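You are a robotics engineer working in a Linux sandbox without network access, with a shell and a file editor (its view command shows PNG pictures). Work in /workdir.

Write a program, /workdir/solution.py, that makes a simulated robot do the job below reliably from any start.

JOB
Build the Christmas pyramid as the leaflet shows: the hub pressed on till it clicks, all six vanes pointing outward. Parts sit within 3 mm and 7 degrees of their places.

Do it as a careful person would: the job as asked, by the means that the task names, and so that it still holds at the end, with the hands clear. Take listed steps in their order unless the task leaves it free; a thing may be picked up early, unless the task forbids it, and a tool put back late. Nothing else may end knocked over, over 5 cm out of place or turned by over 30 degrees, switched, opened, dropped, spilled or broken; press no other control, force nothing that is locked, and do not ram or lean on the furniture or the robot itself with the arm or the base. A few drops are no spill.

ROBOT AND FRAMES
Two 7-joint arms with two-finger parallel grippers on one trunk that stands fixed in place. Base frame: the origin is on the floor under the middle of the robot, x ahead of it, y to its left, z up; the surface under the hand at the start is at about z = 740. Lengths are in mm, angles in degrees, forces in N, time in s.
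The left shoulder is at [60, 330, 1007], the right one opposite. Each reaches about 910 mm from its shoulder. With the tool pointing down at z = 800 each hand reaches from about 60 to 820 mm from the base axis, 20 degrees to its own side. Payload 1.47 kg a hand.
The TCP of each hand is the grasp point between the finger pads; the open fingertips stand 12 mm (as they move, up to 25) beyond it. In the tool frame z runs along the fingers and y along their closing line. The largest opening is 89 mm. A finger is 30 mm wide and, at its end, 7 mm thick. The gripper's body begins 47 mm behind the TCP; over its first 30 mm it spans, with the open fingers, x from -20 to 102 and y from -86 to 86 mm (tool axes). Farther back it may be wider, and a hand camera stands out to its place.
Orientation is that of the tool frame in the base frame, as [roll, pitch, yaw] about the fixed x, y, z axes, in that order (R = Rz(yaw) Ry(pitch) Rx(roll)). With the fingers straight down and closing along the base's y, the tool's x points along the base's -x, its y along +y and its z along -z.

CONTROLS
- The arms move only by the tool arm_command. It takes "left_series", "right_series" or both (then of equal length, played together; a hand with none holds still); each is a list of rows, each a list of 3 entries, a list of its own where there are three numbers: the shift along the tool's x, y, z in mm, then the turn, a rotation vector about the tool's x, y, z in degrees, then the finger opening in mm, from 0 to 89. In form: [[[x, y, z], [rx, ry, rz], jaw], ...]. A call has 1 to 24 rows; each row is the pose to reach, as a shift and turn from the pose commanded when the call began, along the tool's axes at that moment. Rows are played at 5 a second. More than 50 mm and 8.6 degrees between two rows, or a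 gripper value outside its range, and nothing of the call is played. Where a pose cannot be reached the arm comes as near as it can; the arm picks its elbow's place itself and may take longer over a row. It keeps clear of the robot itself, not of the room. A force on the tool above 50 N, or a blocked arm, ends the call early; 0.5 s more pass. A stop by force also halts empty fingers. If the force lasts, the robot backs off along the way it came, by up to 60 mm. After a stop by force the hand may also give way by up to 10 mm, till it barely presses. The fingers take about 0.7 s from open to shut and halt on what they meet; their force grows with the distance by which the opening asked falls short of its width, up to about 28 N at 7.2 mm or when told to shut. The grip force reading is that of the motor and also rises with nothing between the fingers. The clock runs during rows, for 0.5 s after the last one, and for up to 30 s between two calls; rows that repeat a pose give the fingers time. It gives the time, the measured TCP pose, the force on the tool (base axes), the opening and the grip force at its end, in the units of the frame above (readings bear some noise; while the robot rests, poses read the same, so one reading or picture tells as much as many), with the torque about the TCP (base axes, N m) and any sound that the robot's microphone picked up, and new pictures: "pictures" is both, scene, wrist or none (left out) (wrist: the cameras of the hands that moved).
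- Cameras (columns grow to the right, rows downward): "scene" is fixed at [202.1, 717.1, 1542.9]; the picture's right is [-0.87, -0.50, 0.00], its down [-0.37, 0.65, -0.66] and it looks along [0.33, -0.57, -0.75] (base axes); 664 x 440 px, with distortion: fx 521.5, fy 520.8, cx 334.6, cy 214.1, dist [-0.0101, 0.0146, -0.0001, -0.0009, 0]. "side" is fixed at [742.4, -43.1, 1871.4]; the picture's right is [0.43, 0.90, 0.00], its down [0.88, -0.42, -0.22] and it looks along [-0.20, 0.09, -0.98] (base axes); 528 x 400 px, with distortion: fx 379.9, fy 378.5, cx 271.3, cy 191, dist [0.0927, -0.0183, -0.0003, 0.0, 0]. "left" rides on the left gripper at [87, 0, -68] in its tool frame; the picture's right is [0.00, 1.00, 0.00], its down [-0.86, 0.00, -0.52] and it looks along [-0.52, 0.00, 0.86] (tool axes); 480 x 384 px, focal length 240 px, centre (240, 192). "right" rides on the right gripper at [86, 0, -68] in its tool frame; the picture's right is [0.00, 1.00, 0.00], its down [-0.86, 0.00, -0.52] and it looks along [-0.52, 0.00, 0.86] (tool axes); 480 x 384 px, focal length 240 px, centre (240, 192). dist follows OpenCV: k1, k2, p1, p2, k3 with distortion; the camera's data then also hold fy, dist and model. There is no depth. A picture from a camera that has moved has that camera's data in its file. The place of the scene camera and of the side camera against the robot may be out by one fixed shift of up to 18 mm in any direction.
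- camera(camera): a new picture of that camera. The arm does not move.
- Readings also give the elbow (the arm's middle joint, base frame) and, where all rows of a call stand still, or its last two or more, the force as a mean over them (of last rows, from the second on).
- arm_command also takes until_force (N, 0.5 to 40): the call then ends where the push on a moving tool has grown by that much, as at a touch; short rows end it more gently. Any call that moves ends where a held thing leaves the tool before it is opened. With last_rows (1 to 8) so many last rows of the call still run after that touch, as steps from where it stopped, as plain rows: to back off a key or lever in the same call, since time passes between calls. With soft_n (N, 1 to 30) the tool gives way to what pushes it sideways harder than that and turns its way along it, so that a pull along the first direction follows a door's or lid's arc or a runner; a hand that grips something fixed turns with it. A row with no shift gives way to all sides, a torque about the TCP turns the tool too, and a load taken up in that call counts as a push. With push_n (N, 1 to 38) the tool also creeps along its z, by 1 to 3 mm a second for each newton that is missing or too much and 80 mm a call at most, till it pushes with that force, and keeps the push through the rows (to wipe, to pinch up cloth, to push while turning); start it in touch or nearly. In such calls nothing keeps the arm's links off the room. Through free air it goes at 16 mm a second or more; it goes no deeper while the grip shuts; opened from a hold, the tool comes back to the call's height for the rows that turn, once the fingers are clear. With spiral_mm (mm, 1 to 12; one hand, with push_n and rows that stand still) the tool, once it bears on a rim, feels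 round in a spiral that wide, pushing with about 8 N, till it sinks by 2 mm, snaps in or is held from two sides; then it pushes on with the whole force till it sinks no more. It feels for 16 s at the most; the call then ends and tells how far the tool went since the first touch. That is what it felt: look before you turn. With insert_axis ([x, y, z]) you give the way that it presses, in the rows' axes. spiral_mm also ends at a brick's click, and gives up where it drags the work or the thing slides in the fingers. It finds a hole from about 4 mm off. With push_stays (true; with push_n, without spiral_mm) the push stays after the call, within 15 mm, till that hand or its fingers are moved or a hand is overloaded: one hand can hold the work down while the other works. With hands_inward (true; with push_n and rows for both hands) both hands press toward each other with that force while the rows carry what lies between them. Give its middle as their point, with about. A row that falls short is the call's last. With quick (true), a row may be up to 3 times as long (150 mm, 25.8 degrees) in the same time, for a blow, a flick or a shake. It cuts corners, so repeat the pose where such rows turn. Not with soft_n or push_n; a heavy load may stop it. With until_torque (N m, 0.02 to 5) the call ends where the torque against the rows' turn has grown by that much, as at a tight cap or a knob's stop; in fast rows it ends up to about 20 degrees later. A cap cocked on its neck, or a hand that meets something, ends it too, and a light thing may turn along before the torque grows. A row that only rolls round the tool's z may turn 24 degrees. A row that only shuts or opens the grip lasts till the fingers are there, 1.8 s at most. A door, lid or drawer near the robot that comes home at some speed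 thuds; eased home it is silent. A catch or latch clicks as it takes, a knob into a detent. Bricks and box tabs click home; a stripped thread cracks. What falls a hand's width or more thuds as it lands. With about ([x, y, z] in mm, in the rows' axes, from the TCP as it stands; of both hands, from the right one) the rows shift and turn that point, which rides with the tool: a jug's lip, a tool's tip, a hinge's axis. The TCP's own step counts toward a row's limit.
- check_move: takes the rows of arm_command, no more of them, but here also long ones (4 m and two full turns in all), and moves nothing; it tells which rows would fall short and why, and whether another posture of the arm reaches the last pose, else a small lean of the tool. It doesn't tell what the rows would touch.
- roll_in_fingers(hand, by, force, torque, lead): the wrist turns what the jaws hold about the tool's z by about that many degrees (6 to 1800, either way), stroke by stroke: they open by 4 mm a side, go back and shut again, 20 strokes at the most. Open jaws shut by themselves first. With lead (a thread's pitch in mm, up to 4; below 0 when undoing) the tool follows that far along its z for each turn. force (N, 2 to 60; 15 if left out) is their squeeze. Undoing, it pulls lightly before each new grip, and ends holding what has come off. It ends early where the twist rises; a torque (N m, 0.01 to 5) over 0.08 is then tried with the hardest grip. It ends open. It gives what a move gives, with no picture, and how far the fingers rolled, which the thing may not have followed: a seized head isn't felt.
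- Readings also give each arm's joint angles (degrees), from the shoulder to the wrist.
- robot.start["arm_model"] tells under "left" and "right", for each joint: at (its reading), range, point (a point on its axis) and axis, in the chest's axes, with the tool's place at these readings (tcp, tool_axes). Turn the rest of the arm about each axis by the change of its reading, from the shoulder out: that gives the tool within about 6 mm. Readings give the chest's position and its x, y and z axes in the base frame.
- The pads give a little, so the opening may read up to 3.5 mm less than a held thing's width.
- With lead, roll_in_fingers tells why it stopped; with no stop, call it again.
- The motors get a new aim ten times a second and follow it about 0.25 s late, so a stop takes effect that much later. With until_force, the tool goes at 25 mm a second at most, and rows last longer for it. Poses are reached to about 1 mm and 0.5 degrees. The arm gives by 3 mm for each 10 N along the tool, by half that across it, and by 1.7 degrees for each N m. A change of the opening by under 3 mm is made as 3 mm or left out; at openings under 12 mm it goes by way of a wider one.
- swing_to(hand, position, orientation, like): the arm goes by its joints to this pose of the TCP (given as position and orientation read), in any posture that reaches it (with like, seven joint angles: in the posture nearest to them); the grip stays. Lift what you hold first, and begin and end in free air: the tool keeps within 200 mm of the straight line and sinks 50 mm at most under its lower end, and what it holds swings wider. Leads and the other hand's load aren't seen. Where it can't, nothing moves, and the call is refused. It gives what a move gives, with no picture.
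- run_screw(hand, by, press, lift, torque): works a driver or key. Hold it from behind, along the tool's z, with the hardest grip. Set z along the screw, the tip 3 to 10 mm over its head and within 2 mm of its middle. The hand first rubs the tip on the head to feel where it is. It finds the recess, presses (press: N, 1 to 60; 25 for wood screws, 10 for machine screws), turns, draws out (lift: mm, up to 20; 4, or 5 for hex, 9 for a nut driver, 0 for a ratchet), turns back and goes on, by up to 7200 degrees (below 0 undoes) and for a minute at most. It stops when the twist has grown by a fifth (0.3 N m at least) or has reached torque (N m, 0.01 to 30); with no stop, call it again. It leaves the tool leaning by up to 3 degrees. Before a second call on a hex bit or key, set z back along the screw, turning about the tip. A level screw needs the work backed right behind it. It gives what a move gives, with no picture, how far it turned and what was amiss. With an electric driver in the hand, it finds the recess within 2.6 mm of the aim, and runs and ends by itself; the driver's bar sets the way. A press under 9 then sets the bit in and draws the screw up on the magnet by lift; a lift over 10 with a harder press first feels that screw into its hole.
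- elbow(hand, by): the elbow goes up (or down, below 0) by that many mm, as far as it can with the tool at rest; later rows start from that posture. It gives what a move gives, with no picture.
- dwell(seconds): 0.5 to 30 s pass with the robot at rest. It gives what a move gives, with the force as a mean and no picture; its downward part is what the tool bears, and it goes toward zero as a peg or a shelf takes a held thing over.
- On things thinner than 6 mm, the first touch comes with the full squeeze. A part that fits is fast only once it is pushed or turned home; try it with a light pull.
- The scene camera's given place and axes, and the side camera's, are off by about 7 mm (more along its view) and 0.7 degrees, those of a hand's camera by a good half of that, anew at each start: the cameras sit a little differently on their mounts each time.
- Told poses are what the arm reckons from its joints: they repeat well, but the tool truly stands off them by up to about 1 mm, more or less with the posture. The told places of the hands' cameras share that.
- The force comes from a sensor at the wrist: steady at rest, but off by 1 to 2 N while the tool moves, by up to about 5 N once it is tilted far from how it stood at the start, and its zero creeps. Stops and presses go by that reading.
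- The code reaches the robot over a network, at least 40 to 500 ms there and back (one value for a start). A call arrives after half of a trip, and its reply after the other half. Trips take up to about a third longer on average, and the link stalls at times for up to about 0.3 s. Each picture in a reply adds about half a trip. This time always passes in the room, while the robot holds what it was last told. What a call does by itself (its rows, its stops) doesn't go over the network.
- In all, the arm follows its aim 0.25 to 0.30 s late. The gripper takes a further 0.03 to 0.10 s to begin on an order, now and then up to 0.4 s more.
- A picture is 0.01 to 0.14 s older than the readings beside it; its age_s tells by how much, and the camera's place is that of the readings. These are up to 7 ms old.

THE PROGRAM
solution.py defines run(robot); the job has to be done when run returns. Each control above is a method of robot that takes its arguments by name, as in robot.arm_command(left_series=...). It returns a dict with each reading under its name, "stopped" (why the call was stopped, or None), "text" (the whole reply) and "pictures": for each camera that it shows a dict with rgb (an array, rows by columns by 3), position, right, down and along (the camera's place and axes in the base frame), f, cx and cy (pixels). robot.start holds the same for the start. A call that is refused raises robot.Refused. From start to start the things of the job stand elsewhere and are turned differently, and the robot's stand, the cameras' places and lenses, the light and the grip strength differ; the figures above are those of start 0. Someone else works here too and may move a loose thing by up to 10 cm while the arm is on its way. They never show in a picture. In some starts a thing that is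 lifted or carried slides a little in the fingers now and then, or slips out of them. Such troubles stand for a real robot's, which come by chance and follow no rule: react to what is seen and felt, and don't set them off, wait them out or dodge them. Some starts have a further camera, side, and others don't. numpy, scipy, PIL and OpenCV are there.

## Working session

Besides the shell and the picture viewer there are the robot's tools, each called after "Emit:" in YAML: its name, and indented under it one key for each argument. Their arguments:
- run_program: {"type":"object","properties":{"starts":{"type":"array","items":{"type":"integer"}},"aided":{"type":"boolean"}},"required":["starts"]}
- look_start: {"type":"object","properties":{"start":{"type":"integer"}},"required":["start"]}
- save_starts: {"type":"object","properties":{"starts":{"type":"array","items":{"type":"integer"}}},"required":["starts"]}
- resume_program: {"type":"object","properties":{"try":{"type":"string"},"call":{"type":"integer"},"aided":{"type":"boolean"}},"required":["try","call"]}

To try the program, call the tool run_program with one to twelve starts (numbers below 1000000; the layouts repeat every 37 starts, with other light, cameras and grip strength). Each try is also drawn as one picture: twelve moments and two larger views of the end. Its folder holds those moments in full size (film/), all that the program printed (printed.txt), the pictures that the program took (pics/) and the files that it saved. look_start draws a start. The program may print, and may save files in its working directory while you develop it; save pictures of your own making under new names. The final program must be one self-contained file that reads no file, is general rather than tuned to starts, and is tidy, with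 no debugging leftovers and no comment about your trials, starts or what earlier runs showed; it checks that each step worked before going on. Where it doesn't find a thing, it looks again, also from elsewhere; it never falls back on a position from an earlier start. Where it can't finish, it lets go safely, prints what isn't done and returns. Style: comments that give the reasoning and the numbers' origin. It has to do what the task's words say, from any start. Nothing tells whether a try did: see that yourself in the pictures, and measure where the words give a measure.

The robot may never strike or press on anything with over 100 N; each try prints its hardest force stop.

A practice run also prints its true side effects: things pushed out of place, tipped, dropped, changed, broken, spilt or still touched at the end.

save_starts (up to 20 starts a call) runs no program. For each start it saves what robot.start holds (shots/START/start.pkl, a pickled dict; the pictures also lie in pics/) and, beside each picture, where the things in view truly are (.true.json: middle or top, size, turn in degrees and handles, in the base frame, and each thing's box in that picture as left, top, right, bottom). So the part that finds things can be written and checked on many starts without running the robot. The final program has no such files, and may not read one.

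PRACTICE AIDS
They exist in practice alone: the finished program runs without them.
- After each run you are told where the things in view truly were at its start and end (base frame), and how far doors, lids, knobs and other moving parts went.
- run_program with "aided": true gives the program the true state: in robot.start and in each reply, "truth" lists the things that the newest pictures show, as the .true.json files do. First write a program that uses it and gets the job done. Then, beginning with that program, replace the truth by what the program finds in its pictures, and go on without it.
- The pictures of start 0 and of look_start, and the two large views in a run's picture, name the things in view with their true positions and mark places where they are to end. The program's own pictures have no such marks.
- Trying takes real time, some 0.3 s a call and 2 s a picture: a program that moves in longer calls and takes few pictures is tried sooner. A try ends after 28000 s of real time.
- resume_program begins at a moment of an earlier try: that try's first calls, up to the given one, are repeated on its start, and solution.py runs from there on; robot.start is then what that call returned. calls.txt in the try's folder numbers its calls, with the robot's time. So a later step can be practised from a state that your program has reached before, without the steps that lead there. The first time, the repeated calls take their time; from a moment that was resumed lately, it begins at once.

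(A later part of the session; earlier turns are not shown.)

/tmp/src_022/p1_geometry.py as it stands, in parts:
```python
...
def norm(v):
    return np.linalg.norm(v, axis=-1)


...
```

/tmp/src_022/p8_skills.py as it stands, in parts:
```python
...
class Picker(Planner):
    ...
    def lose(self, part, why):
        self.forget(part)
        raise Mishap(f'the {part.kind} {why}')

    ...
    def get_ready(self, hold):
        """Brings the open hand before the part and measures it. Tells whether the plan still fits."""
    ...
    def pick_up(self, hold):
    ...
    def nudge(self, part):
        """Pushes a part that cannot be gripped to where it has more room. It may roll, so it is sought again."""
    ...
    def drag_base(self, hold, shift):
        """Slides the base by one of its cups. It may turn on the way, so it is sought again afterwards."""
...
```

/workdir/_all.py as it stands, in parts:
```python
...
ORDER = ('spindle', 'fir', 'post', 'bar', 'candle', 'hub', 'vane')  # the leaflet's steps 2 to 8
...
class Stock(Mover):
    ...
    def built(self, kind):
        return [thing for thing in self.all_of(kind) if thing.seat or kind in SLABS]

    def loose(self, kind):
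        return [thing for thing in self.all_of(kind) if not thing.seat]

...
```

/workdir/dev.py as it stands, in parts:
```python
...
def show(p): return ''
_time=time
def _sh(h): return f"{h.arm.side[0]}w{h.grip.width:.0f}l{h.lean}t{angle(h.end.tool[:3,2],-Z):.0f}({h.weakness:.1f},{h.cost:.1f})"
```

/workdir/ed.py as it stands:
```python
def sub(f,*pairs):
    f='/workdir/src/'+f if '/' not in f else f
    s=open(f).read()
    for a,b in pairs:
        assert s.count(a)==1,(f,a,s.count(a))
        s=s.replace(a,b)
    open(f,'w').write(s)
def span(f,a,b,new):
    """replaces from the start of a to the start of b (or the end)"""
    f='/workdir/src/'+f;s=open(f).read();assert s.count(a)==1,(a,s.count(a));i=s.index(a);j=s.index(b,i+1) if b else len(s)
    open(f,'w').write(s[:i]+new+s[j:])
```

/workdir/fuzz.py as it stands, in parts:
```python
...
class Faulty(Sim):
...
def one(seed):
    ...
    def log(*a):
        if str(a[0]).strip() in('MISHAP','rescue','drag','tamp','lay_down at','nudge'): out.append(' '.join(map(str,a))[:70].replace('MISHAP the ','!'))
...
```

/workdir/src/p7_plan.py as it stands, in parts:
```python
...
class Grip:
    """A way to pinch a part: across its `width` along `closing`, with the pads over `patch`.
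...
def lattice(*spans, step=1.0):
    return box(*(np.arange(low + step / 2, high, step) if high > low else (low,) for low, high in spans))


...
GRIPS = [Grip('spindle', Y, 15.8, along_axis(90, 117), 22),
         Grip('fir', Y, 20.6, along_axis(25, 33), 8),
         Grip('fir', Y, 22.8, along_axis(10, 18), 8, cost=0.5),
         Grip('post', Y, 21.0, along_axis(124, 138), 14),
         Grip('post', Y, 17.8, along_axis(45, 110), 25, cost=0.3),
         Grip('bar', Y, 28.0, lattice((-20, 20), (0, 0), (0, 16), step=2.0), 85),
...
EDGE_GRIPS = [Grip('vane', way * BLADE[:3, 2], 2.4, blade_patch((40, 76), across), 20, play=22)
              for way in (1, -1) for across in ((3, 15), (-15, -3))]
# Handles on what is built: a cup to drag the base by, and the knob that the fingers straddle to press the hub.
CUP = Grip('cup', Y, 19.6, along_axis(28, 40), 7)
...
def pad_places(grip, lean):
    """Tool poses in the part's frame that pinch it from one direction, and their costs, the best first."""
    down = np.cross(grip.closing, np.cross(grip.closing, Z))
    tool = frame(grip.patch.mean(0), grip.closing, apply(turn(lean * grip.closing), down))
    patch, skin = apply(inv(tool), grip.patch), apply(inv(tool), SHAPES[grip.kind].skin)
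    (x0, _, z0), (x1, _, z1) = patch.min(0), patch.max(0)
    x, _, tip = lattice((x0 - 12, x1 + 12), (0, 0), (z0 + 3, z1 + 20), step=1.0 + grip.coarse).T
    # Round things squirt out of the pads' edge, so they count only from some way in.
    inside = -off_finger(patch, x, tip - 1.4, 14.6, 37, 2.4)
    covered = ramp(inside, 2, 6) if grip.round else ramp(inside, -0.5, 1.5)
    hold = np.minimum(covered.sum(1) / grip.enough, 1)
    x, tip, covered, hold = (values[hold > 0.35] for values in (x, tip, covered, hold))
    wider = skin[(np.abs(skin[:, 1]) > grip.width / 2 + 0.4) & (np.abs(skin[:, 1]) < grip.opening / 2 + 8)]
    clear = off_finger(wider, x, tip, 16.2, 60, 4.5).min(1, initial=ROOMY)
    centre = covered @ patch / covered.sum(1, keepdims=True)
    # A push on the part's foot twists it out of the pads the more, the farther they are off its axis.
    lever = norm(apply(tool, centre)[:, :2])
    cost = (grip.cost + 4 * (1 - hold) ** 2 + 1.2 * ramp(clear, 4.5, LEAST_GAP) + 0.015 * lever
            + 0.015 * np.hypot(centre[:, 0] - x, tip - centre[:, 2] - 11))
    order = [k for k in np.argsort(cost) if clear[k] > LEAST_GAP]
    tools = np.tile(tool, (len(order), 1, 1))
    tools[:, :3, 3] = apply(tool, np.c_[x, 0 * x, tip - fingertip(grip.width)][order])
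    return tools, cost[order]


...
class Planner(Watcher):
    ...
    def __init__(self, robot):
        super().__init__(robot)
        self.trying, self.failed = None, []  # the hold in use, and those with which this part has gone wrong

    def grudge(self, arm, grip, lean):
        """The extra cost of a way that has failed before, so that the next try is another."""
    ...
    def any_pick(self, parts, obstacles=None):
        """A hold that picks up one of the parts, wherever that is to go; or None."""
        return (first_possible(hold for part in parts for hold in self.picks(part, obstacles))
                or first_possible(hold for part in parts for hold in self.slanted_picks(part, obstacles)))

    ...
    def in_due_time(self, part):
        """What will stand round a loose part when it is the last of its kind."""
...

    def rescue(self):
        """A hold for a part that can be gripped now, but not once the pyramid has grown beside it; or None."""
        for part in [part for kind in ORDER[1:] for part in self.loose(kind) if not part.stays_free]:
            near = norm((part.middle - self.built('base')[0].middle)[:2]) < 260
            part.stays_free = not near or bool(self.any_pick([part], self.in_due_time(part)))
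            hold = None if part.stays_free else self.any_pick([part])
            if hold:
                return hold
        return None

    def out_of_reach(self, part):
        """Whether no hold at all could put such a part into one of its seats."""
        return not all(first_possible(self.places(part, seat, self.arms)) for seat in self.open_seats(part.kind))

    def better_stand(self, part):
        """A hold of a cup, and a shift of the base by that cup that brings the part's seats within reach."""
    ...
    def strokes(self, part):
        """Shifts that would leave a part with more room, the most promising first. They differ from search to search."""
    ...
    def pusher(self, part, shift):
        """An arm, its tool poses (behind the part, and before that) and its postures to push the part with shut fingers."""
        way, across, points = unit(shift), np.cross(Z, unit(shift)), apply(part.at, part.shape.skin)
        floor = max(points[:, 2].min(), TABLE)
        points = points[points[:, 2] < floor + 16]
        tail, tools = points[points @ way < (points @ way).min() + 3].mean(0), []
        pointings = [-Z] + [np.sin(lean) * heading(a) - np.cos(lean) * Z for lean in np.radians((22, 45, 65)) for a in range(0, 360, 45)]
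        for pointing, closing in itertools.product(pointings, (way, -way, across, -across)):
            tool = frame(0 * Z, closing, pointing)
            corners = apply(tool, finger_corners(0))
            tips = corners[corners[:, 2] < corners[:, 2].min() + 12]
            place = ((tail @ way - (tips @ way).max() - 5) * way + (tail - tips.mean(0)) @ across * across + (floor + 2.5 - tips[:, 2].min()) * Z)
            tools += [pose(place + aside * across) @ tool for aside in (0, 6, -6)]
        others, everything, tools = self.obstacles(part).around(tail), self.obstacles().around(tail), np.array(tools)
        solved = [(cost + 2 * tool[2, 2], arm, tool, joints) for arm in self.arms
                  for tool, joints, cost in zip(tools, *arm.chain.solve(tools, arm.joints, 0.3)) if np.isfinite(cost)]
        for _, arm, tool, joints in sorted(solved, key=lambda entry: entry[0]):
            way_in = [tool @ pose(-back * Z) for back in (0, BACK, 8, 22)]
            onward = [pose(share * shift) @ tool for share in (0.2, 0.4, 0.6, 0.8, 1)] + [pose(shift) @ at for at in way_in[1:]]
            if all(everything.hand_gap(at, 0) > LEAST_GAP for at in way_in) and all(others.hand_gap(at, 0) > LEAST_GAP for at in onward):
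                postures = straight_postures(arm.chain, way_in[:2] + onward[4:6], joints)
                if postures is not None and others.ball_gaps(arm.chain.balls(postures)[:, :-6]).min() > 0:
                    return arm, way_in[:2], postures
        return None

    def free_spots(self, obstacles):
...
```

```bash
cd /workdir; sed -n 298,342p src/p7_plan.py; sed -n 1,330p src/p8_skills.py
```

```text
    def picks(self, part, obstacles=None, grips=GRIPS, roll=np.eye(4)):
        """All holds that may pick the part up."""
        at, obstacles, holds = part.at @ roll, (obstacles or self.obstacles(part)).around(part.middle), []
        for sunk in TABLE + np.array((0, BOARD_TOP, BASE_TOP)) - apply(part.at, part.shape.points)[:, 2].min():
            if 0 < sunk < 2.3 and part.tilt > 45:
                at = pose(sunk * Z) @ at  # it is measured as lower than what it lies on
        if not PERIOD[part.kind]:
            # A round part may be given any turn; with a level y, it can be pinched where it lies.
            at = frame(at[:3, 3], np.cross(at[:3, 2], Z if part.tilt > 3 else at[:3, 3] * (1, 1, 0)), at[:3, 2])
        for arm in self.arms:
            for (grip, lean, yaw), rough in self.directions(part, arm, at @ spins(part.kind), None, grips).items():
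                roomiest = max(rough, key=lambda end: apply(end.tool, finger_corners(round(grip.opening)))[:, 2].min())
                holds += [Hold(arm, part, grip, lean, turn(yaw * Z) @ grasp, weakness + self.grudge(arm, grip, lean), rough, obstacles)
                          for grasp, weakness in unlike_grasps(grip, lean, roomiest.at @ turn(yaw * Z), obstacles)]
        return holds

    def slanted_picks(self, part, obstacles=None):
        """The holds that take a lying vane by the upper edge of its blade."""
        holds = []
        for grip, degrees in itertools.product(EDGE_GRIPS * (part.kind == 'vane'), range(-48, 49, 12)):
            edge = grip.patch.mean(0)
            if apply(part.at, edge)[2] > apply(part.at, (edge[0], 0, BLADE[2, 3]))[2]:
                roll = turn(degrees * X, edge)
                for hold in self.picks(part, obstacles, [grip], roll):
                    hold.roll, hold.weakness = roll, hold.weakness + abs(degrees) / 25
                    holds.append(hold)
        return holds

    def any_pick(self, parts, obstacles=None):
        """A hold that picks up one of the parts, wherever that is to go; or None."""
        return (first_possible(hold for part in parts for hold in self.picks(part, obstacles))
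                or first_possible(hold for part in parts for hold in self.slanted_picks(part, obstacles)))

    def places(self, part, seat, arms):
        """All holds that may put such a part into the seat."""
        at = self.seat_pose(seat)
        obstacles = self.obstacles(part).around(at[:3, 3])
        return [Hold(arm, part, grip, lean, turn(yaw * Z) @ grasp, weakness + self.grudge(arm, grip, lean), rough, obstacles)
                for arm in arms for (grip, lean, yaw), rough in self.directions(part, arm, at @ spins(part.kind), seat).items()
                for grasp, weakness in unlike_grasps(grip, lean)]

    def direct_plan(self, picks, places):
        """The best plan in which one arm does it all."""
        def direction(hold):
            return hold.arm, hold.grip, hold.lean, round(azimuth(hold.grasp[:3, 1]))

# ---------------------------------------------------------------------------------------------
# Picking up, handing over, putting in
# ---------------------------------------------------------------------------------------------

TOUCH = 4.0  # a push of this much is a touch; the sensor errs by up to 2 N while the tool moves
# Where else to try a hole than where it is seen. The parts' chamfers catch it from about 1.2 mm off.
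HOPS = [0 * Z] * 2 + [1.4 * heading(a) for a in (0, 180, 90, 270)] + [2.4 * heading(a) for a in (45, 225, 135, 315)]


class Picker(Planner):
    """The moves that take a part into the fingers, each with the looks that go with it."""

    def lose(self, part, why):
        self.forget(part)
        raise Mishap(f'the {part.kind} {why}')

    def check_neighbours(self, views, place):
        self.review(views, square_round(place, 180), sure=False)
        if self.last_seen is not None:
            raise Mishap('something is no longer where it was')

    def check_supports(self, things, bodies):
        """Doubts a built thing whose outline is in view but does not lie on edges."""
        for thing, body in zip(things, bodies):
            if body.support < 0.3 and body.length > 120:
                self.last_seen = thing.middle
                raise Mishap(f'the {thing.kind} is not where it was')

    def confirm(self, part, view):
        """Measures a loose part in a new view. Its older views count too, as long as they agree."""
        screens = screens_of(self.things, part)
        fresh = max((fit([view], [self.body_of(part)], screens, reaches, spacing=3)[0] for reaches in (FINE, COARSE)), key=merit)
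        log('  confirm', part.kind, 'merit %.2f' % merit(fresh), 'moved %.1f' % differ(part.kind, fresh.at, part.at))
        # Before a ground of its own colour a part shows few edges; they will do if they are where they were.
        unmoved, others = differ(part.kind, fresh.at, part.at) < 2.5, [thing for thing in self.things if thing is not part]
        if not (unmoved and merit(fresh) > 0.7 or self.shows(part.kind, fresh, [view], others, 0.2 if unmoved else 0.35)):
            self.forget(part)
            if part.kind == 'spindle':
                # If it has tipped, there is no time for a search.
                self.find_creeping([view], np.clip(square_round(part.middle, 200), *self.table))
                self.last_seen = self.last_seen if self.missing('spindle') else None
            raise Mishap(f'the {part.kind} is not where it was')
        agree = differ(part.kind, fresh.at, part.at) < 7
        part.views = [view] + part.views[:4] * int(agree)
        bodies = [fit(part.views, [self.body_of(Thing(part.kind, at))], screens, FINE, slack=0.6, spacing=3)[0]
                  for at in [fresh.at] + look_alikes(part.kind, fresh.at) * (not part.close)]
        # A look-alike has to be clearly better than the pose that earlier views have chosen.
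        body = max(bodies, key=lambda body: merit(body) + 0.03 * (body is bodies[0]))
        log('   ', np.round([merit(b) for b in bodies], 2), 'unsure %.2f' % body.unsure(part.shape.middle), np.round(apply(body.at, part.shape.middle), 1), 'tilt %.1f' % angle(body.at[:3, 2], Z))
        part.at = body.at

    def follow(self, part, arm, lead):
        """Measures a creeping spindle in two pictures, and takes the pose that it will have `lead` seconds later."""
        def fitted(view, at):
            return fit([view], [Body(part.shape, at, (6, 6, 6, 4, 4, 5))], screens_of(self.things, part), COARSE)[0]

        way, views, times = heading(azimuth(part.at[:3, 2])), [], []
        arm.settle()
        for pause in (0.5, 2.0):
            times.append(self.robot.dwell(seconds=pause)['t'])
            views.append(self.snap(arm))
        guesses = [pose(far * way) @ part.at for far in range(-36, 40 if part.close else 170, 12)]
        first = max((fitted(views[0], at) for at in guesses), key=merit)
        second = fitted(views[1], first.at)
        speed = (second.at - first.at)[:3, 3] @ way / (times[1] - times[0])
        log('  follow %.2f %.2f speed %.2f' % (merit(first), merit(second), speed), np.round(second.at[:3, 3], 1), np.round(apart(part.at, second.at), 1), 't', times[1])
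        if merit(second) < 0.5:
            self.lose(part, 'is not where it was')
        part.at = pose(np.clip(speed, 0, 2.5) * lead * way) @ second.at

    def waylay(self, hold):
        """As get_ready, for a creeping spindle: the plan is made for where it will be when the hand is there."""
        arm, part, end = hold.arm, hold.part, hold.end
        if not part.close:
            self.fly_high()
            eyes = eyes_round(part.middle, (260, 320, 380), (45, 65, 85))
            self.look_or_clear(arm, eyes, part.middle, norm(eyes - end.ready[:3, 3]) / 100)
            self.keep_over = None
            self.follow(part, arm, lead=20)
            part.close = True
            return False
        self.travel(arm, end.postures[1], end.ready)
        self.follow(part, arm, lead=7)
        distance, degrees = apart(part.at, end.at)
        return distance < 30 and degrees < 20 and self.obstacles(part).hand_gap(part.at @ hold.grasp, hold.grip.opening) > -1

    def get_ready(self, hold):
        """Brings the open hand before the part and measures it. Tells whether the plan still fits."""
        arm, part, end = hold.arm, hold.part, hold.end
        part.at = planned = end.at @ inv(hold.roll)
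        self.preset(arm, hold.grip.opening)
        self.make_room(arm, end.postures)
        if part.creeps:
            return self.waylay(hold)
        if not part.close:
            eyes = eyes_round(part.middle, (130 + part.shape.radius,), (45, 65, 85))
            # Seen end on, a part shows little of itself.
            costs = (0.7 * off_square(eyes, part.middle, (end.ready @ arm.mount.at)[:3, 3])
                     + 3 * ramp(np.abs(unit(eyes - part.middle) @ part.at[:3, 2]), 0.88, 1))
            view = self.look_from(arm, eyes, part.middle, costs, sights=apply(part.at, part.shape.centres),
                                  hand_side=-0.7 * end.tool[:3, 0])
            if view:
                self.confirm(part, view)
                self.check_neighbours([view], part.middle)
        if differ(part.kind, part.at, planned) < 6:
            self.travel(arm, end.postures[1], end.ready)
            self.confirm(part, self.snap(arm))
        part.close = True
        return (differ(part.kind, part.at, planned) < 6 and apart(part.at, planned)[1] < 20
                and self.obstacles(part).hand_gap(part.at @ hold.roll @ hold.grasp, hold.grip.opening) > -1)

    @staticmethod
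    def reach_in(arm, tool, way_out):
        """Brings the open fingers round a part, slowly for the last 5 mm. Tells whether they got there."""
        start = arm.at
        arm.move(pose(max((start - tool)[:3, 3] @ way_out - 5, 20) * way_out) @ tool)
        arm.move(pose(5 * way_out) @ tool, step=5, until_force=TOUCH + 2)
        if not arm.stopped:
            arm.move(tool, step=1.2, until_force=TOUCH)
        short = apart(arm.at, tool)[0]
        log('  reach_in short %.1f' % short, np.round(arm.force, 1))
        if short > 2.5:
            arm.move(start)
        elif arm.stopped:
            arm.shift(0.6 * way_out)
        return short <= 2.5

    @staticmethod
    def pinch(arm, grip):
        """Shuts the fingers. Tells whether they halt at the part's width, less what the pads give."""
        arm.set_jaw(0)
        log('  pinch width %.1f of %.1f' % (arm.width, grip.width), np.round(arm.force, 1))
        return max(grip.width - 3.5, 0.35 * grip.width) < arm.width < grip.width + 2.5

    @staticmethod
    def take(hold, part):
        """Notes the part as held. The fingers have drawn it into their middle plane."""
        arm = hold.arm
        in_hand = inv(arm.at) @ part.at @ hold.roll
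        in_hand = pose(-apply(in_hand, hold.grip.patch.mean(0))[1] * Y) @ in_hand
        arm.held, arm.in_hand, arm.gripped, arm.hold = part, in_hand, in_hand, hold
        part.at, part.seat, part.square = arm.at @ in_hand, None, False

    def pick_up(self, hold):
        arm, part, end = hold.arm, hold.part, hold.end
        part.close, part.views = False, []
        if not self.reach_in(arm, part.at @ hold.roll @ hold.grasp, end.way_out):
            raise Mishap(f'the fingers met something on their way to the {part.kind}')
        if not self.pinch(arm, hold.grip):
            self.let_go(arm, hold.grip.opening, end.way_out)
            raise Mishap(f'the fingers missed the {part.kind}')
        self.take(hold, part)
        arm.shift(20 * Z, step=4)
        arm.shift((end.rise - 20) * Z)
        self.check_held(arm)

    @staticmethod
    def let_go(arm, opening, way_out):
        arm.held = None
        arm.set_jaw(opening)
        arm.shift(BACK * way_out, step=8)

    @staticmethod
    def held_body(arm, slid=False):
        """A held part is as it was gripped, unless it has slid; that it does in the plane of the pads."""
        body = Body(arm.held.shape, arm.at @ arm.gripped, (3, 0.7, 3, 1.5, 7, 1.5) if slid else (0.6, 0.4, 0.6, 0.7, 0.9, 0.7),
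                    inv(arm.gripped) @ pose((fingertip(arm.width) - 10) * Z))
        body.at = arm.held.at.copy()
        body.shape_in = lambda view: None if view.earlier else body.shape
        return body

    def check_fingers(self, arm):
        if arm.emptied:
            part, arm.held = arm.held, None
            self.lose(part, 'has slipped out of the fingers')

    def measure(self, views, things, reaches, arm=None, doubt=1.0):
        """Measures built things together, and with them the part that an arm holds. Returns the bodies."""
        def attempt(held, reaches, doubt):
            return fit(views, [self.body_of(thing, doubt) for thing in things] + held, screens, reaches, slack, spacing=3)

        def held(slid=False):
            return [self.held_body(arm, slid)] if arm else []

        screens = screens_of(self.things, *things, arm and arm.held)
        slack = [0.3 if view.mount is views[0].mount else 1.0 for view in views]
        bodies = attempt(held(), reaches, doubt)
        if min(map(merit, bodies[:len(things)]), default=1) < 0.65:
            # A touch may have tipped a support as far as the play in its hole lets it.
            bodies = max(bodies, attempt(held(), WIDE, 2.0), key=lambda found: sum(map(merit, found)) + 0.05 * (found is bodies))
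        if arm and merit(bodies[-1]) < 0.7:
            # That the part has slid is believed only if it makes a clearly better fit.
            slid = attempt(held(slid=True), COARSE, 1.5)
            if merit(slid[-1]) < 0.55:
                slid = max(slid, attempt([self.seek_in_fingers(arm, views)], FINE, 1.5), key=lambda found: merit(found[-1]))
            if merit(slid[-1]) > max(merit(bodies[-1]) + 0.17, 0.5):
                log('  SLID %.2f -> %.2f' % (merit(bodies[-1]), merit(slid[-1])), np.round(slid[-1].strayed(), 1))
                bodies, arm.gripped = slid, inv(arm.at) @ slid[-1].at
        for thing, body in zip(things, bodies):
            if merit(body) > 0.35:
                self.update(thing, body.at)
        if arm and merit(bodies[-1]) > 0.35:
            arm.held.at, arm.in_hand = bodies[-1].at, inv(arm.at) @ bodies[-1].at
        return bodies

    def seek_in_fingers(self, arm, views):
        """The best fit of the held part from many guesses of how it has slid and turned."""
        bodies = []
        for step in itertools.product((-6, 0, 6), (0,), (0, 7), (0,), (-30, -14, 0, 14, 30), (0,)):
            body = self.held_body(arm, slid=True)
            body.nudge(np.array(step))
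            body.guess = body.at
            bodies += fit(views, [body], screens_of(self.things, arm.held), (12, 7, 3, 2), slack=1.0, spacing=5)
        return max(bodies, key=merit)

    def check_held(self, arm, views=None):
        self.check_fingers(arm)
        body = self.measure(views or [self.snap(arm)], [], FINE, arm)[0]
        log('  held merit %.2f' % merit(body), np.round(body.strayed(), 1), 'width %.1f' % arm.width)
        if merit(body) < 0.3:
            # A stop halts empty fingers, so they are told once more to shut.
            arm.set_jaw(0)
            self.check_fingers(arm)

    def hand_over(self, giver, place, meeting):
        """The taker measures the part in the giver's fingers and grips it; only then does the giver let go."""
        taker, part, grip = place.arm, giver.held, giver.hold.grip
        self.make_room(giver, meeting.postures[0])
        self.travel(giver, meeting.postures[0][0], meeting.tools[0][0])
        self.preset(taker, place.grip.opening)
        self.travel(taker, meeting.postures[1][1], meeting.tools[1][1], others_yield=False)
        self.check_held(giver, [self.snap(giver), self.snap(taker)])
        if not self.hands_fit(giver.at, grip, part.at @ meeting.grasp, place.grip, 1.2):
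            raise Mishap(f'the {part.kind} has slid, and the hands no longer fit round it')
        taker.move(part.at @ meeting.grasp @ pose(-40 * Z))
        # Now the part is measured as the taker reckons, which is not quite as the giver does.
        body = fit([self.snap(taker), self.snap(giver)], [Body(part.shape, part.at, (3, 3, 3, 1.5, 1.5, 1.5))],
                   screens_of(self.things, part), COARSE, slack=1.2)[0]
        log('  taker sees %.2f' % merit(body), np.round(body.strayed(), 1))
        tool = body.at @ meeting.grasp
        taken = merit(body) > 0.35 and self.reach_in(taker, tool, -tool[:3, 2]) and self.pinch(taker, place.grip)
        leaver, opening = (giver, grip.release) if taken else (taker, place.grip.opening)
        if taken:
            giver.held, part.at = None, body.at
            self.take(place, part)
        if leaver.jaw != opening:
            leaver.set_jaw(opening)
        leaver.move(leaver.at @ pose(-30 * Z), step=6, rest=0)
        leaver.move(leaver.at @ pose((30 - STAND_OFF) * Z))
        if not taken:
            raise Mishap(f'the other hand did not get hold of the {part.kind}')
        self.check_held(taker, [self.snap(taker), self.snap(giver)])

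    def lay_down(self, arm):
        """Puts the held part on the table, so that it can be taken another way."""
        part, hold = arm.held, self.resting_place(arm)
        if hold is None:
            raise Mishap(f'there is no room to put the {part.kind} down')
        log('  lay_down at', np.round(hold.end.at[:3, 3]))
        self.make_room(arm, hold.end.postures)
        self.travel(arm, hold.end.postures[2], hold.end.top)
        self.check_held(arm)
        tool = hold.end.at @ inv(arm.in_hand)
        arm.move(pose(6 * Z) @ tool, step=6, until_force=TOUCH)
        if not arm.stopped:
            arm.shift((TABLE - 3 - apply(part.at, part.shape.points)[:, 2].min()) * Z, step=0.8, until_force=TOUCH - 1)
        self.let_go(arm, hold.grip.opening, hold.end.way_out)
        part.stays_free = True

    def nudge(self, part):
        """Pushes a part that cannot be gripped to where it has more room. It may roll, so it is sought again."""
        for shift in self.strokes(part)[:25]:
            found = self.pusher(part, shift)
            if found:
                break
        else:
            self.lose(part, 'cannot be gripped where it seems to lie')
        (arm, (tool, ready), postures), planned = found, part.at
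        log('nudge', part.kind, arm.side, np.round(shift), 'tilt %.0f' % angle(tool[:3, 2], -Z), np.round(part.middle))
        self.preset(arm, 0)
        self.make_room(arm, postures)
        self.travel(arm, postures[1], ready)
        self.confirm(part, self.snap(arm))
        if differ(part.kind, part.at, planned) < 3 and not self.any_pick([part]):
            if self.reach_in(arm, tool, -tool[:3, 2]):
                arm.shift(shift, step=2.5, until_force=TOUCH + 1)
                log('  pushed', np.round((arm.at - tool)[:3, 3]), np.round(arm.force, 1))
                part.at = pose((arm.at - tool)[:3, 3]) @ part.at
                arm.shift(-3 * unit(shift), step=2)
                arm.shift(-BACK * tool[:3, 2], step=8)
            self.forget(part)

    def close_in(self, hold, thing):
        """Brings the open fingers round a handle on a built thing, which is measured once more on the way."""
        arm, end, planned = hold.arm, hold.end, thing.at
        self.trying = hold
        self.preset(arm, hold.grip.opening)
        self.make_room(arm, end.postures)
        self.travel(arm, end.postures[1], end.ready)
        view = self.snap(arm)
        self.check_supports([thing], self.measure([view], [thing], COARSE))
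        self.check_neighbours([view], thing.middle)
        if not self.reach_in(arm, thing.at @ inv(planned) @ end.tool, end.way_out):
            raise Mishap(f'the fingers met something on their way to the {thing.kind}')

    def drag_base(self, hold, shift):
        """Slides the base by one of its cups. It may turn on the way, so it is sought again afterwards."""
        arm, base = hold.arm, self.built('base')[0]
        log('drag', np.round(shift), _sh(hold))
        self.close_in(hold, base)
        if self.pinch(arm, CUP):
            start = arm.at
            arm.shift(shift, step=2.5, until_force=15)
            log('  dragged', np.round((arm.at - start)[:3, 3]), np.round(arm.force, 1))
            self.update(base, pose((arm.at - start)[:3, 3]) @ base.at)
        self.let_go(arm, CUP.opening, hold.end.way_out)
        self.last_seen = base.middle


class Work:
    """One try at putting a held part into its seat."""

    def __init__(self, hold, supports):
        self.arm, self.part, self.grasp, self.end, self.seat = hold.arm, hold.part, hold.grasp, hold.end, hold.end.seat
        self.supports = supports  # what the part meets on its way into the seat
        self.watched = False  # whether the free hand looks on
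        self.earlier = []  # views of the supports that still hold, as nothing has been touched since
        self.entered = False  # whether the part is so far in that it is not to be drawn out again
        self.rest_force = np.zeros(3)
```

```bash
cd /workdir; sed -n 330,700p src/p8_skills.py
```

```text
        self.rest_force = np.zeros(3)

    def keep(self, view):
        """Keeps a view of the supports for later; of the part it tells nothing once that has moved on."""
        view.earlier, view.screens = True, [*view.screens, (self.part.shape, self.part.at)]
        self.earlier.append(view)


class Fitter(Picker):
    """The moves that put a held part into its seat, while the free hand watches from the side."""

    def supports(self, seat):
        kinds = {'bar': ('base', 'post', 'spindle'), 'hub': ('bar', 'spindle')}.get(seat.kind, (seat.host,))
        return [thing for kind in kinds for thing in self.built(kind)]

    def mouths(self, seat):
        """Points round the places where a part first meets its supports."""
        places = [(0, 0, seat.depth)] + [(x, 0, PEG_HEIGHT) for x in (POST_X, -POST_X) if seat.kind == 'bar']
        return apply(self.seat_pose(seat), np.vstack([ring(4, 1, sides=4) + place for place in places]))

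    def post_watch(self, work):
        """Sends the free hand to where it sees the hole from the side, and returns its picture."""
        arm, helper, seat = work.arm, self.other(work.arm), work.seat
        mouth = self.seat_pose(seat)[:3, 3] + seat.depth * Z
        hover = pose((seat.depth + HOVER) * Z) @ work.end.tool
        eyes = eyes_round(mouth, (125, 170, 230, 310), (12, 24, 37, 50))
        costs = (off_square(eyes, mouth, (hover @ arm.mount.at)[:3, 3])
                 + norm(eyes - mouth) / 70 + 1.2 * np.abs(unit(eyes - mouth)[:, 2] - 0.5))
        sights = np.vstack([self.mouths(seat), mouth + np.outer((HOVER + 3, HOVER + 12), Z)])
        self.preset(helper, OPEN)
        view = self.look_from(helper, eyes, mouth + 10 * Z, costs, sights=sights, keep_off=work.end.postures,
                              screens=[*arm.screens(hover), (HOUSING, hover)])
        work.watched = view is not None
        return view

    def peek(self, work):
        """Where the part will hide its hole from the hand's own camera, the hand first looks past it on both sides."""
        def hides(tool):
            eye = (tool @ arm.mount.at)[:3, 3]
            return hidden(eye, self.mouths(work.seat), [(work.part.shape, tool @ arm.in_hand), *arm.screens(tool)]).mean() > 0.2

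        arm, helper, top = work.arm, self.other(work.arm), work.arm.at
        if not hides(pose((work.seat.depth + HOVER) * Z) @ work.end.tool):
            return
        obstacles, across = self.obstacles(), np.cross(Z, heading(azimuth((top @ arm.mount.at)[:3, 3] - work.end.at[:3, 3])))
        for side in (across, -across):
            far = next((far for far in range(15, 70, 5) if not hides(pose(far * side) @ top)), None)
            tools = [pose(share * (far + 5) * side) @ top for share in (0, 0.33, 0.67, 1)] if far else [top]
            postures = straight_postures(arm.chain, tools, arm.joints)
            if far and postures is not None:
                balls = arm.chain.balls(postures)
                if self.gaps_along(arm, tools, balls, obstacles).min() > 3 and arm_gaps(balls, helper.chain.balls(helper.joints)).min() > 8:
                    arm.move(tools[-1], step=15)
                    work.keep(self.snap(arm))
        if apart(arm.at, top)[0] > 1:
            arm.move(top, step=15)
        log('  peeks', len(work.earlier))

    def both_views(self, work):
        return [self.snap(work.arm)] + ([self.snap(self.other(work.arm))] if work.watched else [])

    def check_work(self, work, reaches=FINE, doubt=0.3):
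        """Measures the held part together with what it goes into."""
        arm = work.arm
        self.check_fingers(arm)
        bodies = self.measure(self.both_views(work) + work.earlier, work.supports, reaches, arm, doubt)
        log('  work', np.round([merit(b) for b in bodies], 2), 'unsure %.2f %.2f' % (bodies[-1].unsure(0 * Z), max(b.unsure(apply(inv(b.at), self.mouths(work.seat)[0])) for b in bodies[:-1])),
            'slip', np.round(bodies[-1].strayed(), 1), 'h %.1f' % self.height(work))
        if not work.entered:
            self.check_supports(work.supports, bodies)
            distance, degrees = apart(inv(arm.in_hand), work.grasp)
            if distance > 6 or degrees > 7:
                raise Mishap(f'the {work.part.kind} has slid in the fingers')

    def target(self, work, height):
        """The part's pose at a height over its seat. The bar goes by the rod first, and then by the pegs."""
        goal = turned_like(work.part.kind, self.seat_pose(work.seat), work.part.at)
        if work.part.kind == 'bar':
            pegs = np.array([apply(post.at, 150 * Z) for post in self.built('post')])
            middle = apply(self.built('spindle')[0].at, 186 * Z) if height > 30 else pegs.mean(0)
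            goal = turned_like('bar', pose((*middle[:2], goal[2, 3])) @ turn(azimuth(pegs[0] - pegs[1]) * Z), work.part.at)
        return goal @ pose(height * Z)

    def height(self, work):
        return apply(inv(self.seat_pose(work.seat)), work.part.at[:3, 3])[2]

    def line_up(self, work, height, hop=0 * Z):
        goal = self.target(work, height)
        log('  line_up off', np.round(apply(inv(goal), work.part.at[:3, 3]), 1), np.round(rotvec(inv(goal) @ work.part.at), 1))
        work.arm.come_down(pose(hop) @ goal @ inv(work.arm.in_hand))

    def lower(self, work, height, force):
        """Lowers the part by feel, at 5 mm a second, to a height over its seat, and measures it there."""
        work.arm.shift((height - self.height(work)) * self.seat_pose(work.seat)[:3, 2], step=1.0, until_force=force)
        log('  lower to %.1f got %.1f' % (height, self.height(work)), np.round(work.arm.force, 1))
        if work.part.kind != 'bar':
            work.earlier = []  # the posts stand firm, but the rotor tips and turns at a touch
        self.check_work(work)

    def thread(self, work, mouth, floor):
        """Gets the part into the mouth of its hole and on toward the floor, both given as heights over the seat."""
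        arm, foot = work.arm, work.part.at[:3, 3]
        # The pads bear a twist of about 0.2 N m; the bar meets its pegs 74 mm from them.
        lever = POST_X if work.part.kind == 'bar' else norm((apply(arm.at, (fingertip(arm.width) - 10) * Z) - foot)[:2])
        force = float(np.clip(200 / max(lever, 1), TOUCH, 7))
        # One camera tells least about places along its own line of sight, so the first hops go that way.
        sight = turn(azimuth(foot - (arm.at @ arm.mount.at)[:3, 3]) * Z)
        self.line_up(work, mouth + 8)
        self.check_work(work)
        for hop in HOPS:
            self.line_up(work, mouth + 2.5, apply(sight, hop))
            work.rest_force = arm.force
            self.lower(work, floor, force)
            if self.height(work) < mouth - 3.5:
                return
            arm.shift(4 * Z, step=2)
        raise Mishap(f'the {work.part.kind} does not find its hole')

    def press(self, work, floor, force):
        """Gives way sideways, by the arm's 0.15 mm for each N, and then pushes on."""
        work.arm.shift(0.15 * (work.arm.force - work.rest_force) * (1, 1, 0))
        self.lower(work, floor, force)

    @staticmethod
    def press_home(arm, most):
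        """Pushes down by a few newtons at a time until a click is heard, and then takes the push off.

        It gives up after `most` mm. Tells whether it clicked, or has borne more than any click takes.
        """
        start, rest, push = arm.at, arm.force, 0.0
        for _ in range(30):
            log('   push %.1f' % (start - arm.at)[2, 3], np.round(arm.force - rest, 1))
            if arm.clicked or (start - arm.at)[2, 3] > most or push > 33:
                break
            arm.shift(-1.5 * Z, step=0.5)
            push = (arm.force - rest)[2]
        arm.shift(0.3 * max(push, 0) * Z, step=2)  # the arm gives 0.3 mm for each N
        return arm.clicked or push > 33

    def tamp(self, hub):
        """Where the hub has slid in the fingers rather than clicked, the fingertips press on its top."""
        hold = first_possible(self.picks(hub, grips=[KNOB]))
        if hold is None:
            raise Mishap('the top of the hub is out of reach')
        log('tamp', _sh(hold))
        self.close_in(hold, hub)
        hold.arm.clicked = False
        hub.fast = self.press_home(hold.arm, 20)
        hold.arm.shift(BACK * hold.end.way_out, step=8)
        self.check_seated(hub, [self.snap(hold.arm)])

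    def insert(self, work):
        """Brings the held part from over its hole into its seat."""
        kind, mouth = work.part.kind, work.seat.depth
        work.arm.clicked = False
        if kind == 'bar':
            self.thread(work, mouth, 29)
            if self.height(work) > 32:
                self.press(work, 29, 12)
            # The rod now goes where the bar takes it.
            mouth, work.supports = PEG_HEIGHT, [thing for thing in work.supports if thing.kind != 'spindle']
        self.thread(work, mouth, -2)
        work.entered = True
        if kind == 'hub':
            work.part.fast = self.press_home(work.arm, self.height(work) + 2.5)
        for force in (12, 18) * (kind != 'hub'):
            if self.height(work) > 1.5:
                self.press(work, -4, force)

    def put_in(self, hold):
        work = Work(hold, self.supports(hold.end.seat))
        arm, part, end, seat = work.arm, work.part, work.end, work.seat
        helper, planned = self.other(arm), self.seat_pose(seat)
        if seat.kind == 'bar' or self.failed:
            # The bar will hide the rod from its hand, and one view from the side leaves the rod's lean open.
            for view in self.look_round(planned[:3, 3] + seat.depth / 2 * Z, 2, (170, 230), (20, 35, 50), self.mouths(seat)):
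                work.keep(view)
        view = self.post_watch(work)
        if view:
            if seat.host != 'base':
                self.refind_rotor([view, *work.earlier])
            bodies = self.measure([view, *work.earlier], work.supports, COARSE, doubt=0.6)
            log('  host', np.round([merit(b) for b in bodies], 2), np.round(bodies[0].strayed(), 1), 'eye', np.round(view.eye - end.at[:3, 3]))
            self.check_supports(work.supports, bodies)
            self.check_neighbours([view], planned[:3, 3])
            if apart(planned, self.seat_pose(seat))[0] > 8:
                return
        stood = helper.at
        self.travel(arm, end.postures[2], end.top)
        if apart(helper.at, stood)[0] > 5 or not view:
            self.post_watch(work)
        self.peek(work)
        arm.move(self.target(work, seat.depth + HOVER + 12) @ inv(arm.in_hand), step=10)
        self.check_work(work, COARSE, 1.0)
        self.insert(work)
        part.seat = seat
        self.let_go(arm, hold.grip.release, end.way_out)
        self.check_seated(part, self.both_views(work))

    def check_seated(self, part, views):
        """Measures a part in its seat; where that leaves a doubt, the hands look from other sides too."""
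        seat = part.seat
        for again in (False, True):
            if again:
                views = views + self.look_round(part.middle, 2, (150, 220), (25, 45, 65), apply(part.at, part.shape.centres))
            body = self.measure(views, [*self.supports(seat), part], FINE)[-1]
            local = inv(turned_like(part.kind, self.seat_pose(seat), part.at)) @ part.at
            log('  seated merit %.2f' % merit(body), np.round(local[:3, 3], 1), np.round(rotvec(local), 1))
            if merit(body) > 0.45 - 0.1 * again and self.sits(part.kind, part.at, seat):
                self.install(part, seat)
                return
        self.lose(part, 'is not in its seat')


# ---------------------------------------------------------------------------------------------
# The job
# ---------------------------------------------------------------------------------------------

PATIENCE = 45  # steps; a part takes two or three of them, and a mishap a few more


class Builder(Fitter):
    """Takes one step at a time, each chosen from how things then stand, so a mishap just leads to other steps."""

    def fetch(self, kind):
        """Picks up a part. Where none can go straight to a seat, one is fetched to be put down elsewhere."""
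        parts = self.loose(kind)
        hold = None if parts[0].creeps else self.rescue()
        if hold:
            log('rescue', hold.part.kind, _sh(hold), np.round(hold.part.middle))
        if hold is None:
            stand = self.out_of_reach(parts[0]) and self.better_stand(parts[0])
            if stand:
                self.drag_base(*stand)
                return
            plan = self.plan([hold for part in parts for hold in self.picks(part)], kind)
            log(kind, 't=%.0f cpu %.0f' % (self.robot.t, _time.process_time()), *([show(plan), np.round(plan.pick.part.middle), 'tilt %.0f' % plan.pick.part.tilt] if plan else ['no plan']))
            hold = plan.pick if plan else self.any_pick(parts)
        if hold is None:
            self.nudge(parts[self.searches % len(parts)])
            return
        self.trying = hold
        if self.get_ready(hold):
            self.pick_up(hold)

    def deliver(self, arm):
        self.check_fingers(arm)
        kind, plan = arm.held.kind, self.plan_from_hand(arm)
        log(' deliver', plan and show(plan))
        if plan is None:
            self.lay_down(arm)
            raise Mishap(f'the {kind} could not be brought to a seat as it was held')
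        elif plan.meeting:
            self.trying = plan.place
            self.hand_over(arm, plan.place, plan.meeting)
        else:
            self.trying = plan.place
            self.put_in(plan.place)

    def back_off(self, arm):
        """Takes a hand out of a tight place: upward with a part, or else the roomiest way."""
        obstacles = self.obstacles()

        def gap(shift):
            tool = pose(shift) @ arm.at
            return min(obstacles.hand_gap(tool, arm.width), obstacles.load_gap(arm.held, tool @ arm.in_hand) if arm.held else ROOMY)

        if gap(0 * Z) < 12:
            ways = [Z] if arm.held else [-arm.at[:3, 2], unit(Z - arm.at[:3, 2]), Z]
            arm.shift(BACK * max(ways, key=lambda way: sum(gap(way * far) for far in (5, 12, 25, BACK))), step=2, until_force=6)
            if arm.stopped and arm.held:
                # The part is caught, and pulling on would drag the work along.
                self.forget(arm.held)
                self.let_go(arm, arm.hold.grip.release, arm.hold.end.way_out)

    def recover(self):
        self.failed += filter(None, [self.trying])
        self.trying = None
        for arm in self.arms:
            if arm.held and arm.emptied:
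                self.forget(arm.held)
                arm.held = None
            self.back_off(arm)
            if arm.held and not arm.emptied:
                self.check_held(arm)

    def inspect(self):
        """Looks at the finished pyramid from all round, since a later step may have undone an earlier one."""
        base = self.built('base')[0]
        views = self.look_round(base.middle + 110 * Z, 4, (270, 340), (15, 30, 45))
        self.refind_base(views)
        self.refind_rotor(views)
        self.review(views, square_round(base.middle, 150), sure=False)
        parts = self.built('candle') + self.built('vane')
        for part, body in zip(parts, self.measure(views, parts, FINE) if views else ()):
            local = inv(turned_like(part.kind, self.seat_pose(part.seat), part.at)) @ part.at
            log('  final', part.kind, '%.2f' % merit(body), np.round(local[:3, 3], 1), np.round(rotvec(local), 1))
            if merit(body) > 0.6 and not self.sits(part.kind, part.at, part.seat):
                self.check_seated(part, views)
        if self.last_seen is not None:
            raise Mishap('something is amiss with the pyramid')

    def step(self):
        """Does the next thing that is due. Tells whether the job is done."""
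        holder, kind = next((arm for arm in self.arms if arm.held), None), self.due()
        self.keep_over, self.trying = None, None
        if self.table is None:
            self.first_look()
        elif self.last_seen is not None or self.missing('base') or (kind and not self.loose(kind) and self.missing(kind)):
            self.search()
            for wanted in filter(None, ('base', self.due())):
                if self.missing(wanted) and not self.loose(wanted):
                    raise Mishap(f'the {wanted} is not to be found')
        elif holder and holder.held.kind == kind:
            self.deliver(holder)
        elif holder:
            self.lay_down(holder)
        elif kind is None:
            self.inspect()
            return True
        elif self.loose(kind):
            self.fetch(kind)
        else:
            self.tamp(self.built('hub')[0])
        return False

    def build(self):
        """Goes on until the job is done, or until many steps in a row have built nothing new."""
        most, idle, trouble = 0, 0, None
        while idle < PATIENCE:
            try:
                if trouble:
                    trouble = None
                    self.recover()
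                if self.step():
                    return True
            except (Mishap, self.robot.Refused) as mishap:
                log('MISHAP', mishap)
                trouble = mishap
                print(f'Trying again: {mishap}.')
            count = sum(thing.fast for thing in self.things if thing.seat)
            if count > most:
                most, idle, self.failed = count, 0, []
            idle += 1
        return False

    def finish(self):
        """Puts down what is still held, and takes the hands away."""
        self.keep_over = None
        for arm in self.arms:
            with suppress(Mishap, self.robot.Refused):
                self.back_off(arm)
                if arm.held:
                    self.lay_down(arm)
        for arm in self.arms:
            with suppress(Mishap, self.robot.Refused):
                self.park(arm)


def run(robot):
    builder = Builder(robot)
    done = builder.build()
    builder.finish()
    log('END', done)
    if done:
        print('The pyramid is built.')
    else:
        print('Not done:', ', '.join(builder.undone()) or 'the last check of the pyramid')
```

```bash
cd /workdir; cat > e10.py <<'E'
from ed import *
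sub('p7_plan.py',
("""# Handles on what is built:""","""# A bar that has fallen on its edge is taken by its faces, near an end, which leaves its middle to the other hand.
PICK_GRIPS = GRIPS + [Grip('bar', way * Z, 16.0, lattice((42, 76), (-14, 14), (8, 8), step=2.0), 85, cost=0.5) for way in (1, -1)]
# Handles on what is built:"""),
("""    down = np.cross(grip.closing, np.cross(grip.closing, Z))
""","""    down = np.cross(grip.closing, np.cross(grip.closing, Z if abs(grip.closing @ Z) < 1 else Y))
"""),
("def picks(self, part, obstacles=None, grips=GRIPS,","def picks(self, part, obstacles=None, grips=PICK_GRIPS,"),
("itertools.product(EDGE_GRIPS * (part.kind == 'vane'), range","itertools.product(EDGE_GRIPS if part.kind == 'vane' else (), range"),
("""        self.trying, self.failed = None, []  # the hold in use, and those with which this part has gone wrong
""","""        self.trying, self.failed = None, []  # the hold in use, and those with which this part has gone wrong
        self.early_pushes = 0
"""))
span('p7_plan.py','    def rescue(self):','    def out_of_reach','''    def endangered(self):
        """Yields the loose parts that could not be gripped once the pyramid has grown beside them."""
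        for part in [part for kind in ORDER[1:] for part in self.loose(kind) if not part.stays_free]:
            near = norm((part.middle - self.built('base')[0].middle)[:2]) < 260
            part.stays_free = not near or bool(self.any_pick([part], self.in_due_time(part)))
            if not part.stays_free:
                yield part

''')
span('p8_skills.py','    def fetch(self, kind):','    def deliver','''    def grasp(self, hold):
        self.trying = hold
        if self.get_ready(hold):
            self.pick_up(hold)

    def rescue(self):
        """Takes or pushes away a part that the pyramid would hem in. Tells whether there was one."""
        for part in self.endangered():
            hold = self.any_pick([part])
            push = not hold and self.early_pushes < EARLY_PUSHES and self.push_plan(part)
            log('rescue', part.kind, hold and _sh(hold), bool(push), np.round(part.middle))
            if hold:
                self.grasp(hold)
            elif push:
                self.early_pushes += 1
                self.nudge(part, *push)
            if hold or push:
                return True
        return False

    def fetch(self, kind):
        """Picks up a part. Where none can go straight to a seat, one is fetched to be put down elsewhere."""
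        parts = self.loose(kind)
        if not parts[0].creeps and self.rescue():
            return
        stand = self.out_of_reach(parts[0]) and self.better_stand(parts[0])
        if stand:
            self.drag_base(*stand)
            return
        plan = self.plan([hold for part in parts for hold in self.picks(part)], kind)
        log(kind, 't=%.0f cpu %.0f' % (self.robot.t, _time.process_time()), *([show(plan), np.round(plan.pick.part.middle), 'tilt %.0f' % plan.pick.part.tilt] if plan else ['no plan']))
        hold = plan.pick if plan else self.any_pick(parts)
        if hold:
            self.grasp(hold)
            return
        part = parts[self.searches % len(parts)]
        push = self.push_plan(part)
        if push is None:
            self.lose(part, 'cannot be gripped where it seems to lie')
        self.nudge(part, *push)

''')
span('p8_skills.py','    def nudge(self, part):',"        log('nudge'",'''    def nudge(self, part, shift, arm, tool, ready, postures):
        """Pushes a part that cannot be gripped to where it has more room. It may roll, so it is sought again."""
        planned = part.at
''')
sub('p8_skills.py',("""PATIENCE = 45  # steps; a part takes two or three of them, and a mishap a few more
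""","""PATIENCE = 45  # steps; a part takes two or three of them, and a mishap a few more
EARLY_PUSHES = 6  # so that pushing parts that are not due yet cannot use up that patience
"""))
sub('p7_plan.py',
('''"""An arm, its tool poses (behind the part, and before that) and its postures to push the part with shut fingers."""''',
 '''"""An arm, two tool poses (behind the part, and before that) and postures to push the part with shut fingers."""'''),
("""                    return arm, way_in[:2], postures
        return None
""","""                    return arm, *way_in[:2], postures
        return None

    def push_plan(self, part):
        for shift in self.strokes(part)[:25]:
            pusher = self.pusher(part, shift)
            if pusher:
                return shift, *pusher
        return None
"""))
E
python e10.py; ./mk.sh; grep -n "def frame" -A8 src/p1_geometry.py; grep -n "rescue\|\.grasp(" src/*.py *.py | grep -v "^solution\|^_all\|^e[0-9]"; cat q15.py; cat smoke.py
```

```text
47:def frame(place, y, z):
48-    """The pose with the given z axis, and its y axis as near to the given one as can be."""
49-    z = unit(z)
50-    x = unit(np.cross(y, z))
51-    return pose(place, np.c_[x, np.cross(z, x), z])
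52-
53-
54-def squared(p):
55-    """The pose with its axes made square again, since rounding errors grow from product to product."""
src/p8_skills.py:554:    def rescue(self):
src/p8_skills.py:559:            log('rescue', part.kind, hold and _sh(hold), bool(push), np.round(part.middle))
src/p8_skills.py:561:                self.grasp(hold)
src/p8_skills.py:572:        if not parts[0].creeps and self.rescue():
src/p8_skills.py:582:            self.grasp(hold)
fuzz.py:33:        if str(a[0]).strip() in('MISHAP','rescue','drag','tamp','lay_down at','nudge'): out.append(' '.join(map(str,a))[:70].replace('MISHAP the ','!'))
smoke.py:26:    dev.log=lambda *a:out.append(' '.join(map(str,a))) if 'v' in i or str(a[0]).strip() in('MISHAP','rescue','drag','tamp','lay_down at','search') else None
t6.py:6:        h=m.rescue()
t6.py:8:        o.append(f'rescue {h.part.kind} {sh(h)}');m.things.remove(h.part)
"""how often a dropped part can be gripped"""
from fuzz import *
rng=np.random.default_rng(1);L=[0,2,4,5,6,7,8,10,11,12,13,14]
for kind in sys.argv[1:]:
    out=[]
    for k in range(16):
        m=world(L[k%len(L)])
        for kk in ORDER[:ORDER.index(kind)]: skip(m,kk)
        old=m.loose(kind)[0];m.things.remove(old);t=drop(m,kind,(old.middle*2+m.built('base')[0].middle)/3,rng);t.at=pose(rng.normal()*.7*Z)@t.at;m.things.append(t);t0=time.time()
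        h=m.any_pick([t]);O=m.obstacles(t);room=O.tree.query(t.middle+25*Z)[0]
        out.append('%s(z%d r%d %.0fs)'%('ok' if h else 'NO',t.middle[2]-740,room,time.time()-t0))
    print(kind,*out,flush=True)
"""runs the whole control flow on a world with perfect vision and a kinematic robot"""
from t5 import *
import dev,traceback
def fit_(views,bodies,*a,**k):
    for b in bodies: b.support,b.length,b.covariance=0.95,600.,np.eye(6)*.01
    return bodies
dev.fit=fit_;dev.coloured=lambda *a,**k:1.;dev.find_parts=lambda *a,**k:[];dev.find_slab=lambda *a,**k:None
class Sim(Fake):
    clicks=True
    def arm_command(s,**k):
        r=super().arm_command(**k);m=s.m
        for a in m.arms:
            if a.side+"_series" in k and a.jaw==0 and (a.held or m.trying): s.state[a.side+'_width']=(a.hold if a.held else m.trying).grip.width
        r=dict(s.state);f=sys._getframe(1);names=[]
        while f: names.append(f.f_code.co_name);f=f.f_back
        if 'press_home' in names and (s.clicks or 'tamp' in names): r['heard']='snap'
        return r
    def dwell(s,seconds): s.t+=seconds;s.n+=1;return dict(s.state)
def prepare(i):
    m=world(i);s=Sim(m.robot.start);s.m=m;m.robot=s
    for a in m.arms: a.robot=s;a.read(s.state)
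    return m,s
if __name__=='__main__':
  for i in sys.argv[1:]:
    m,s=prepare(int(i.rstrip('tv')));s.clicks='t' not in i;t0=time.time();out=[]
    dev.log=lambda *a:out.append(' '.join(map(str,a))) if 'v' in i or str(a[0]).strip() in('MISHAP','rescue','drag','tamp','lay_down at','search') else None
    dev.print=lambda *a:None
    try: done=m.build();m.finish()
    except Exception: traceback.print_exc();done='CRASH'
    print(i,done,m.undone(),'t %.0f cpu %.0f'%(s.t,time.time()-t0),'|'.join(x[:50] for x in out[:14]),flush=True)
```

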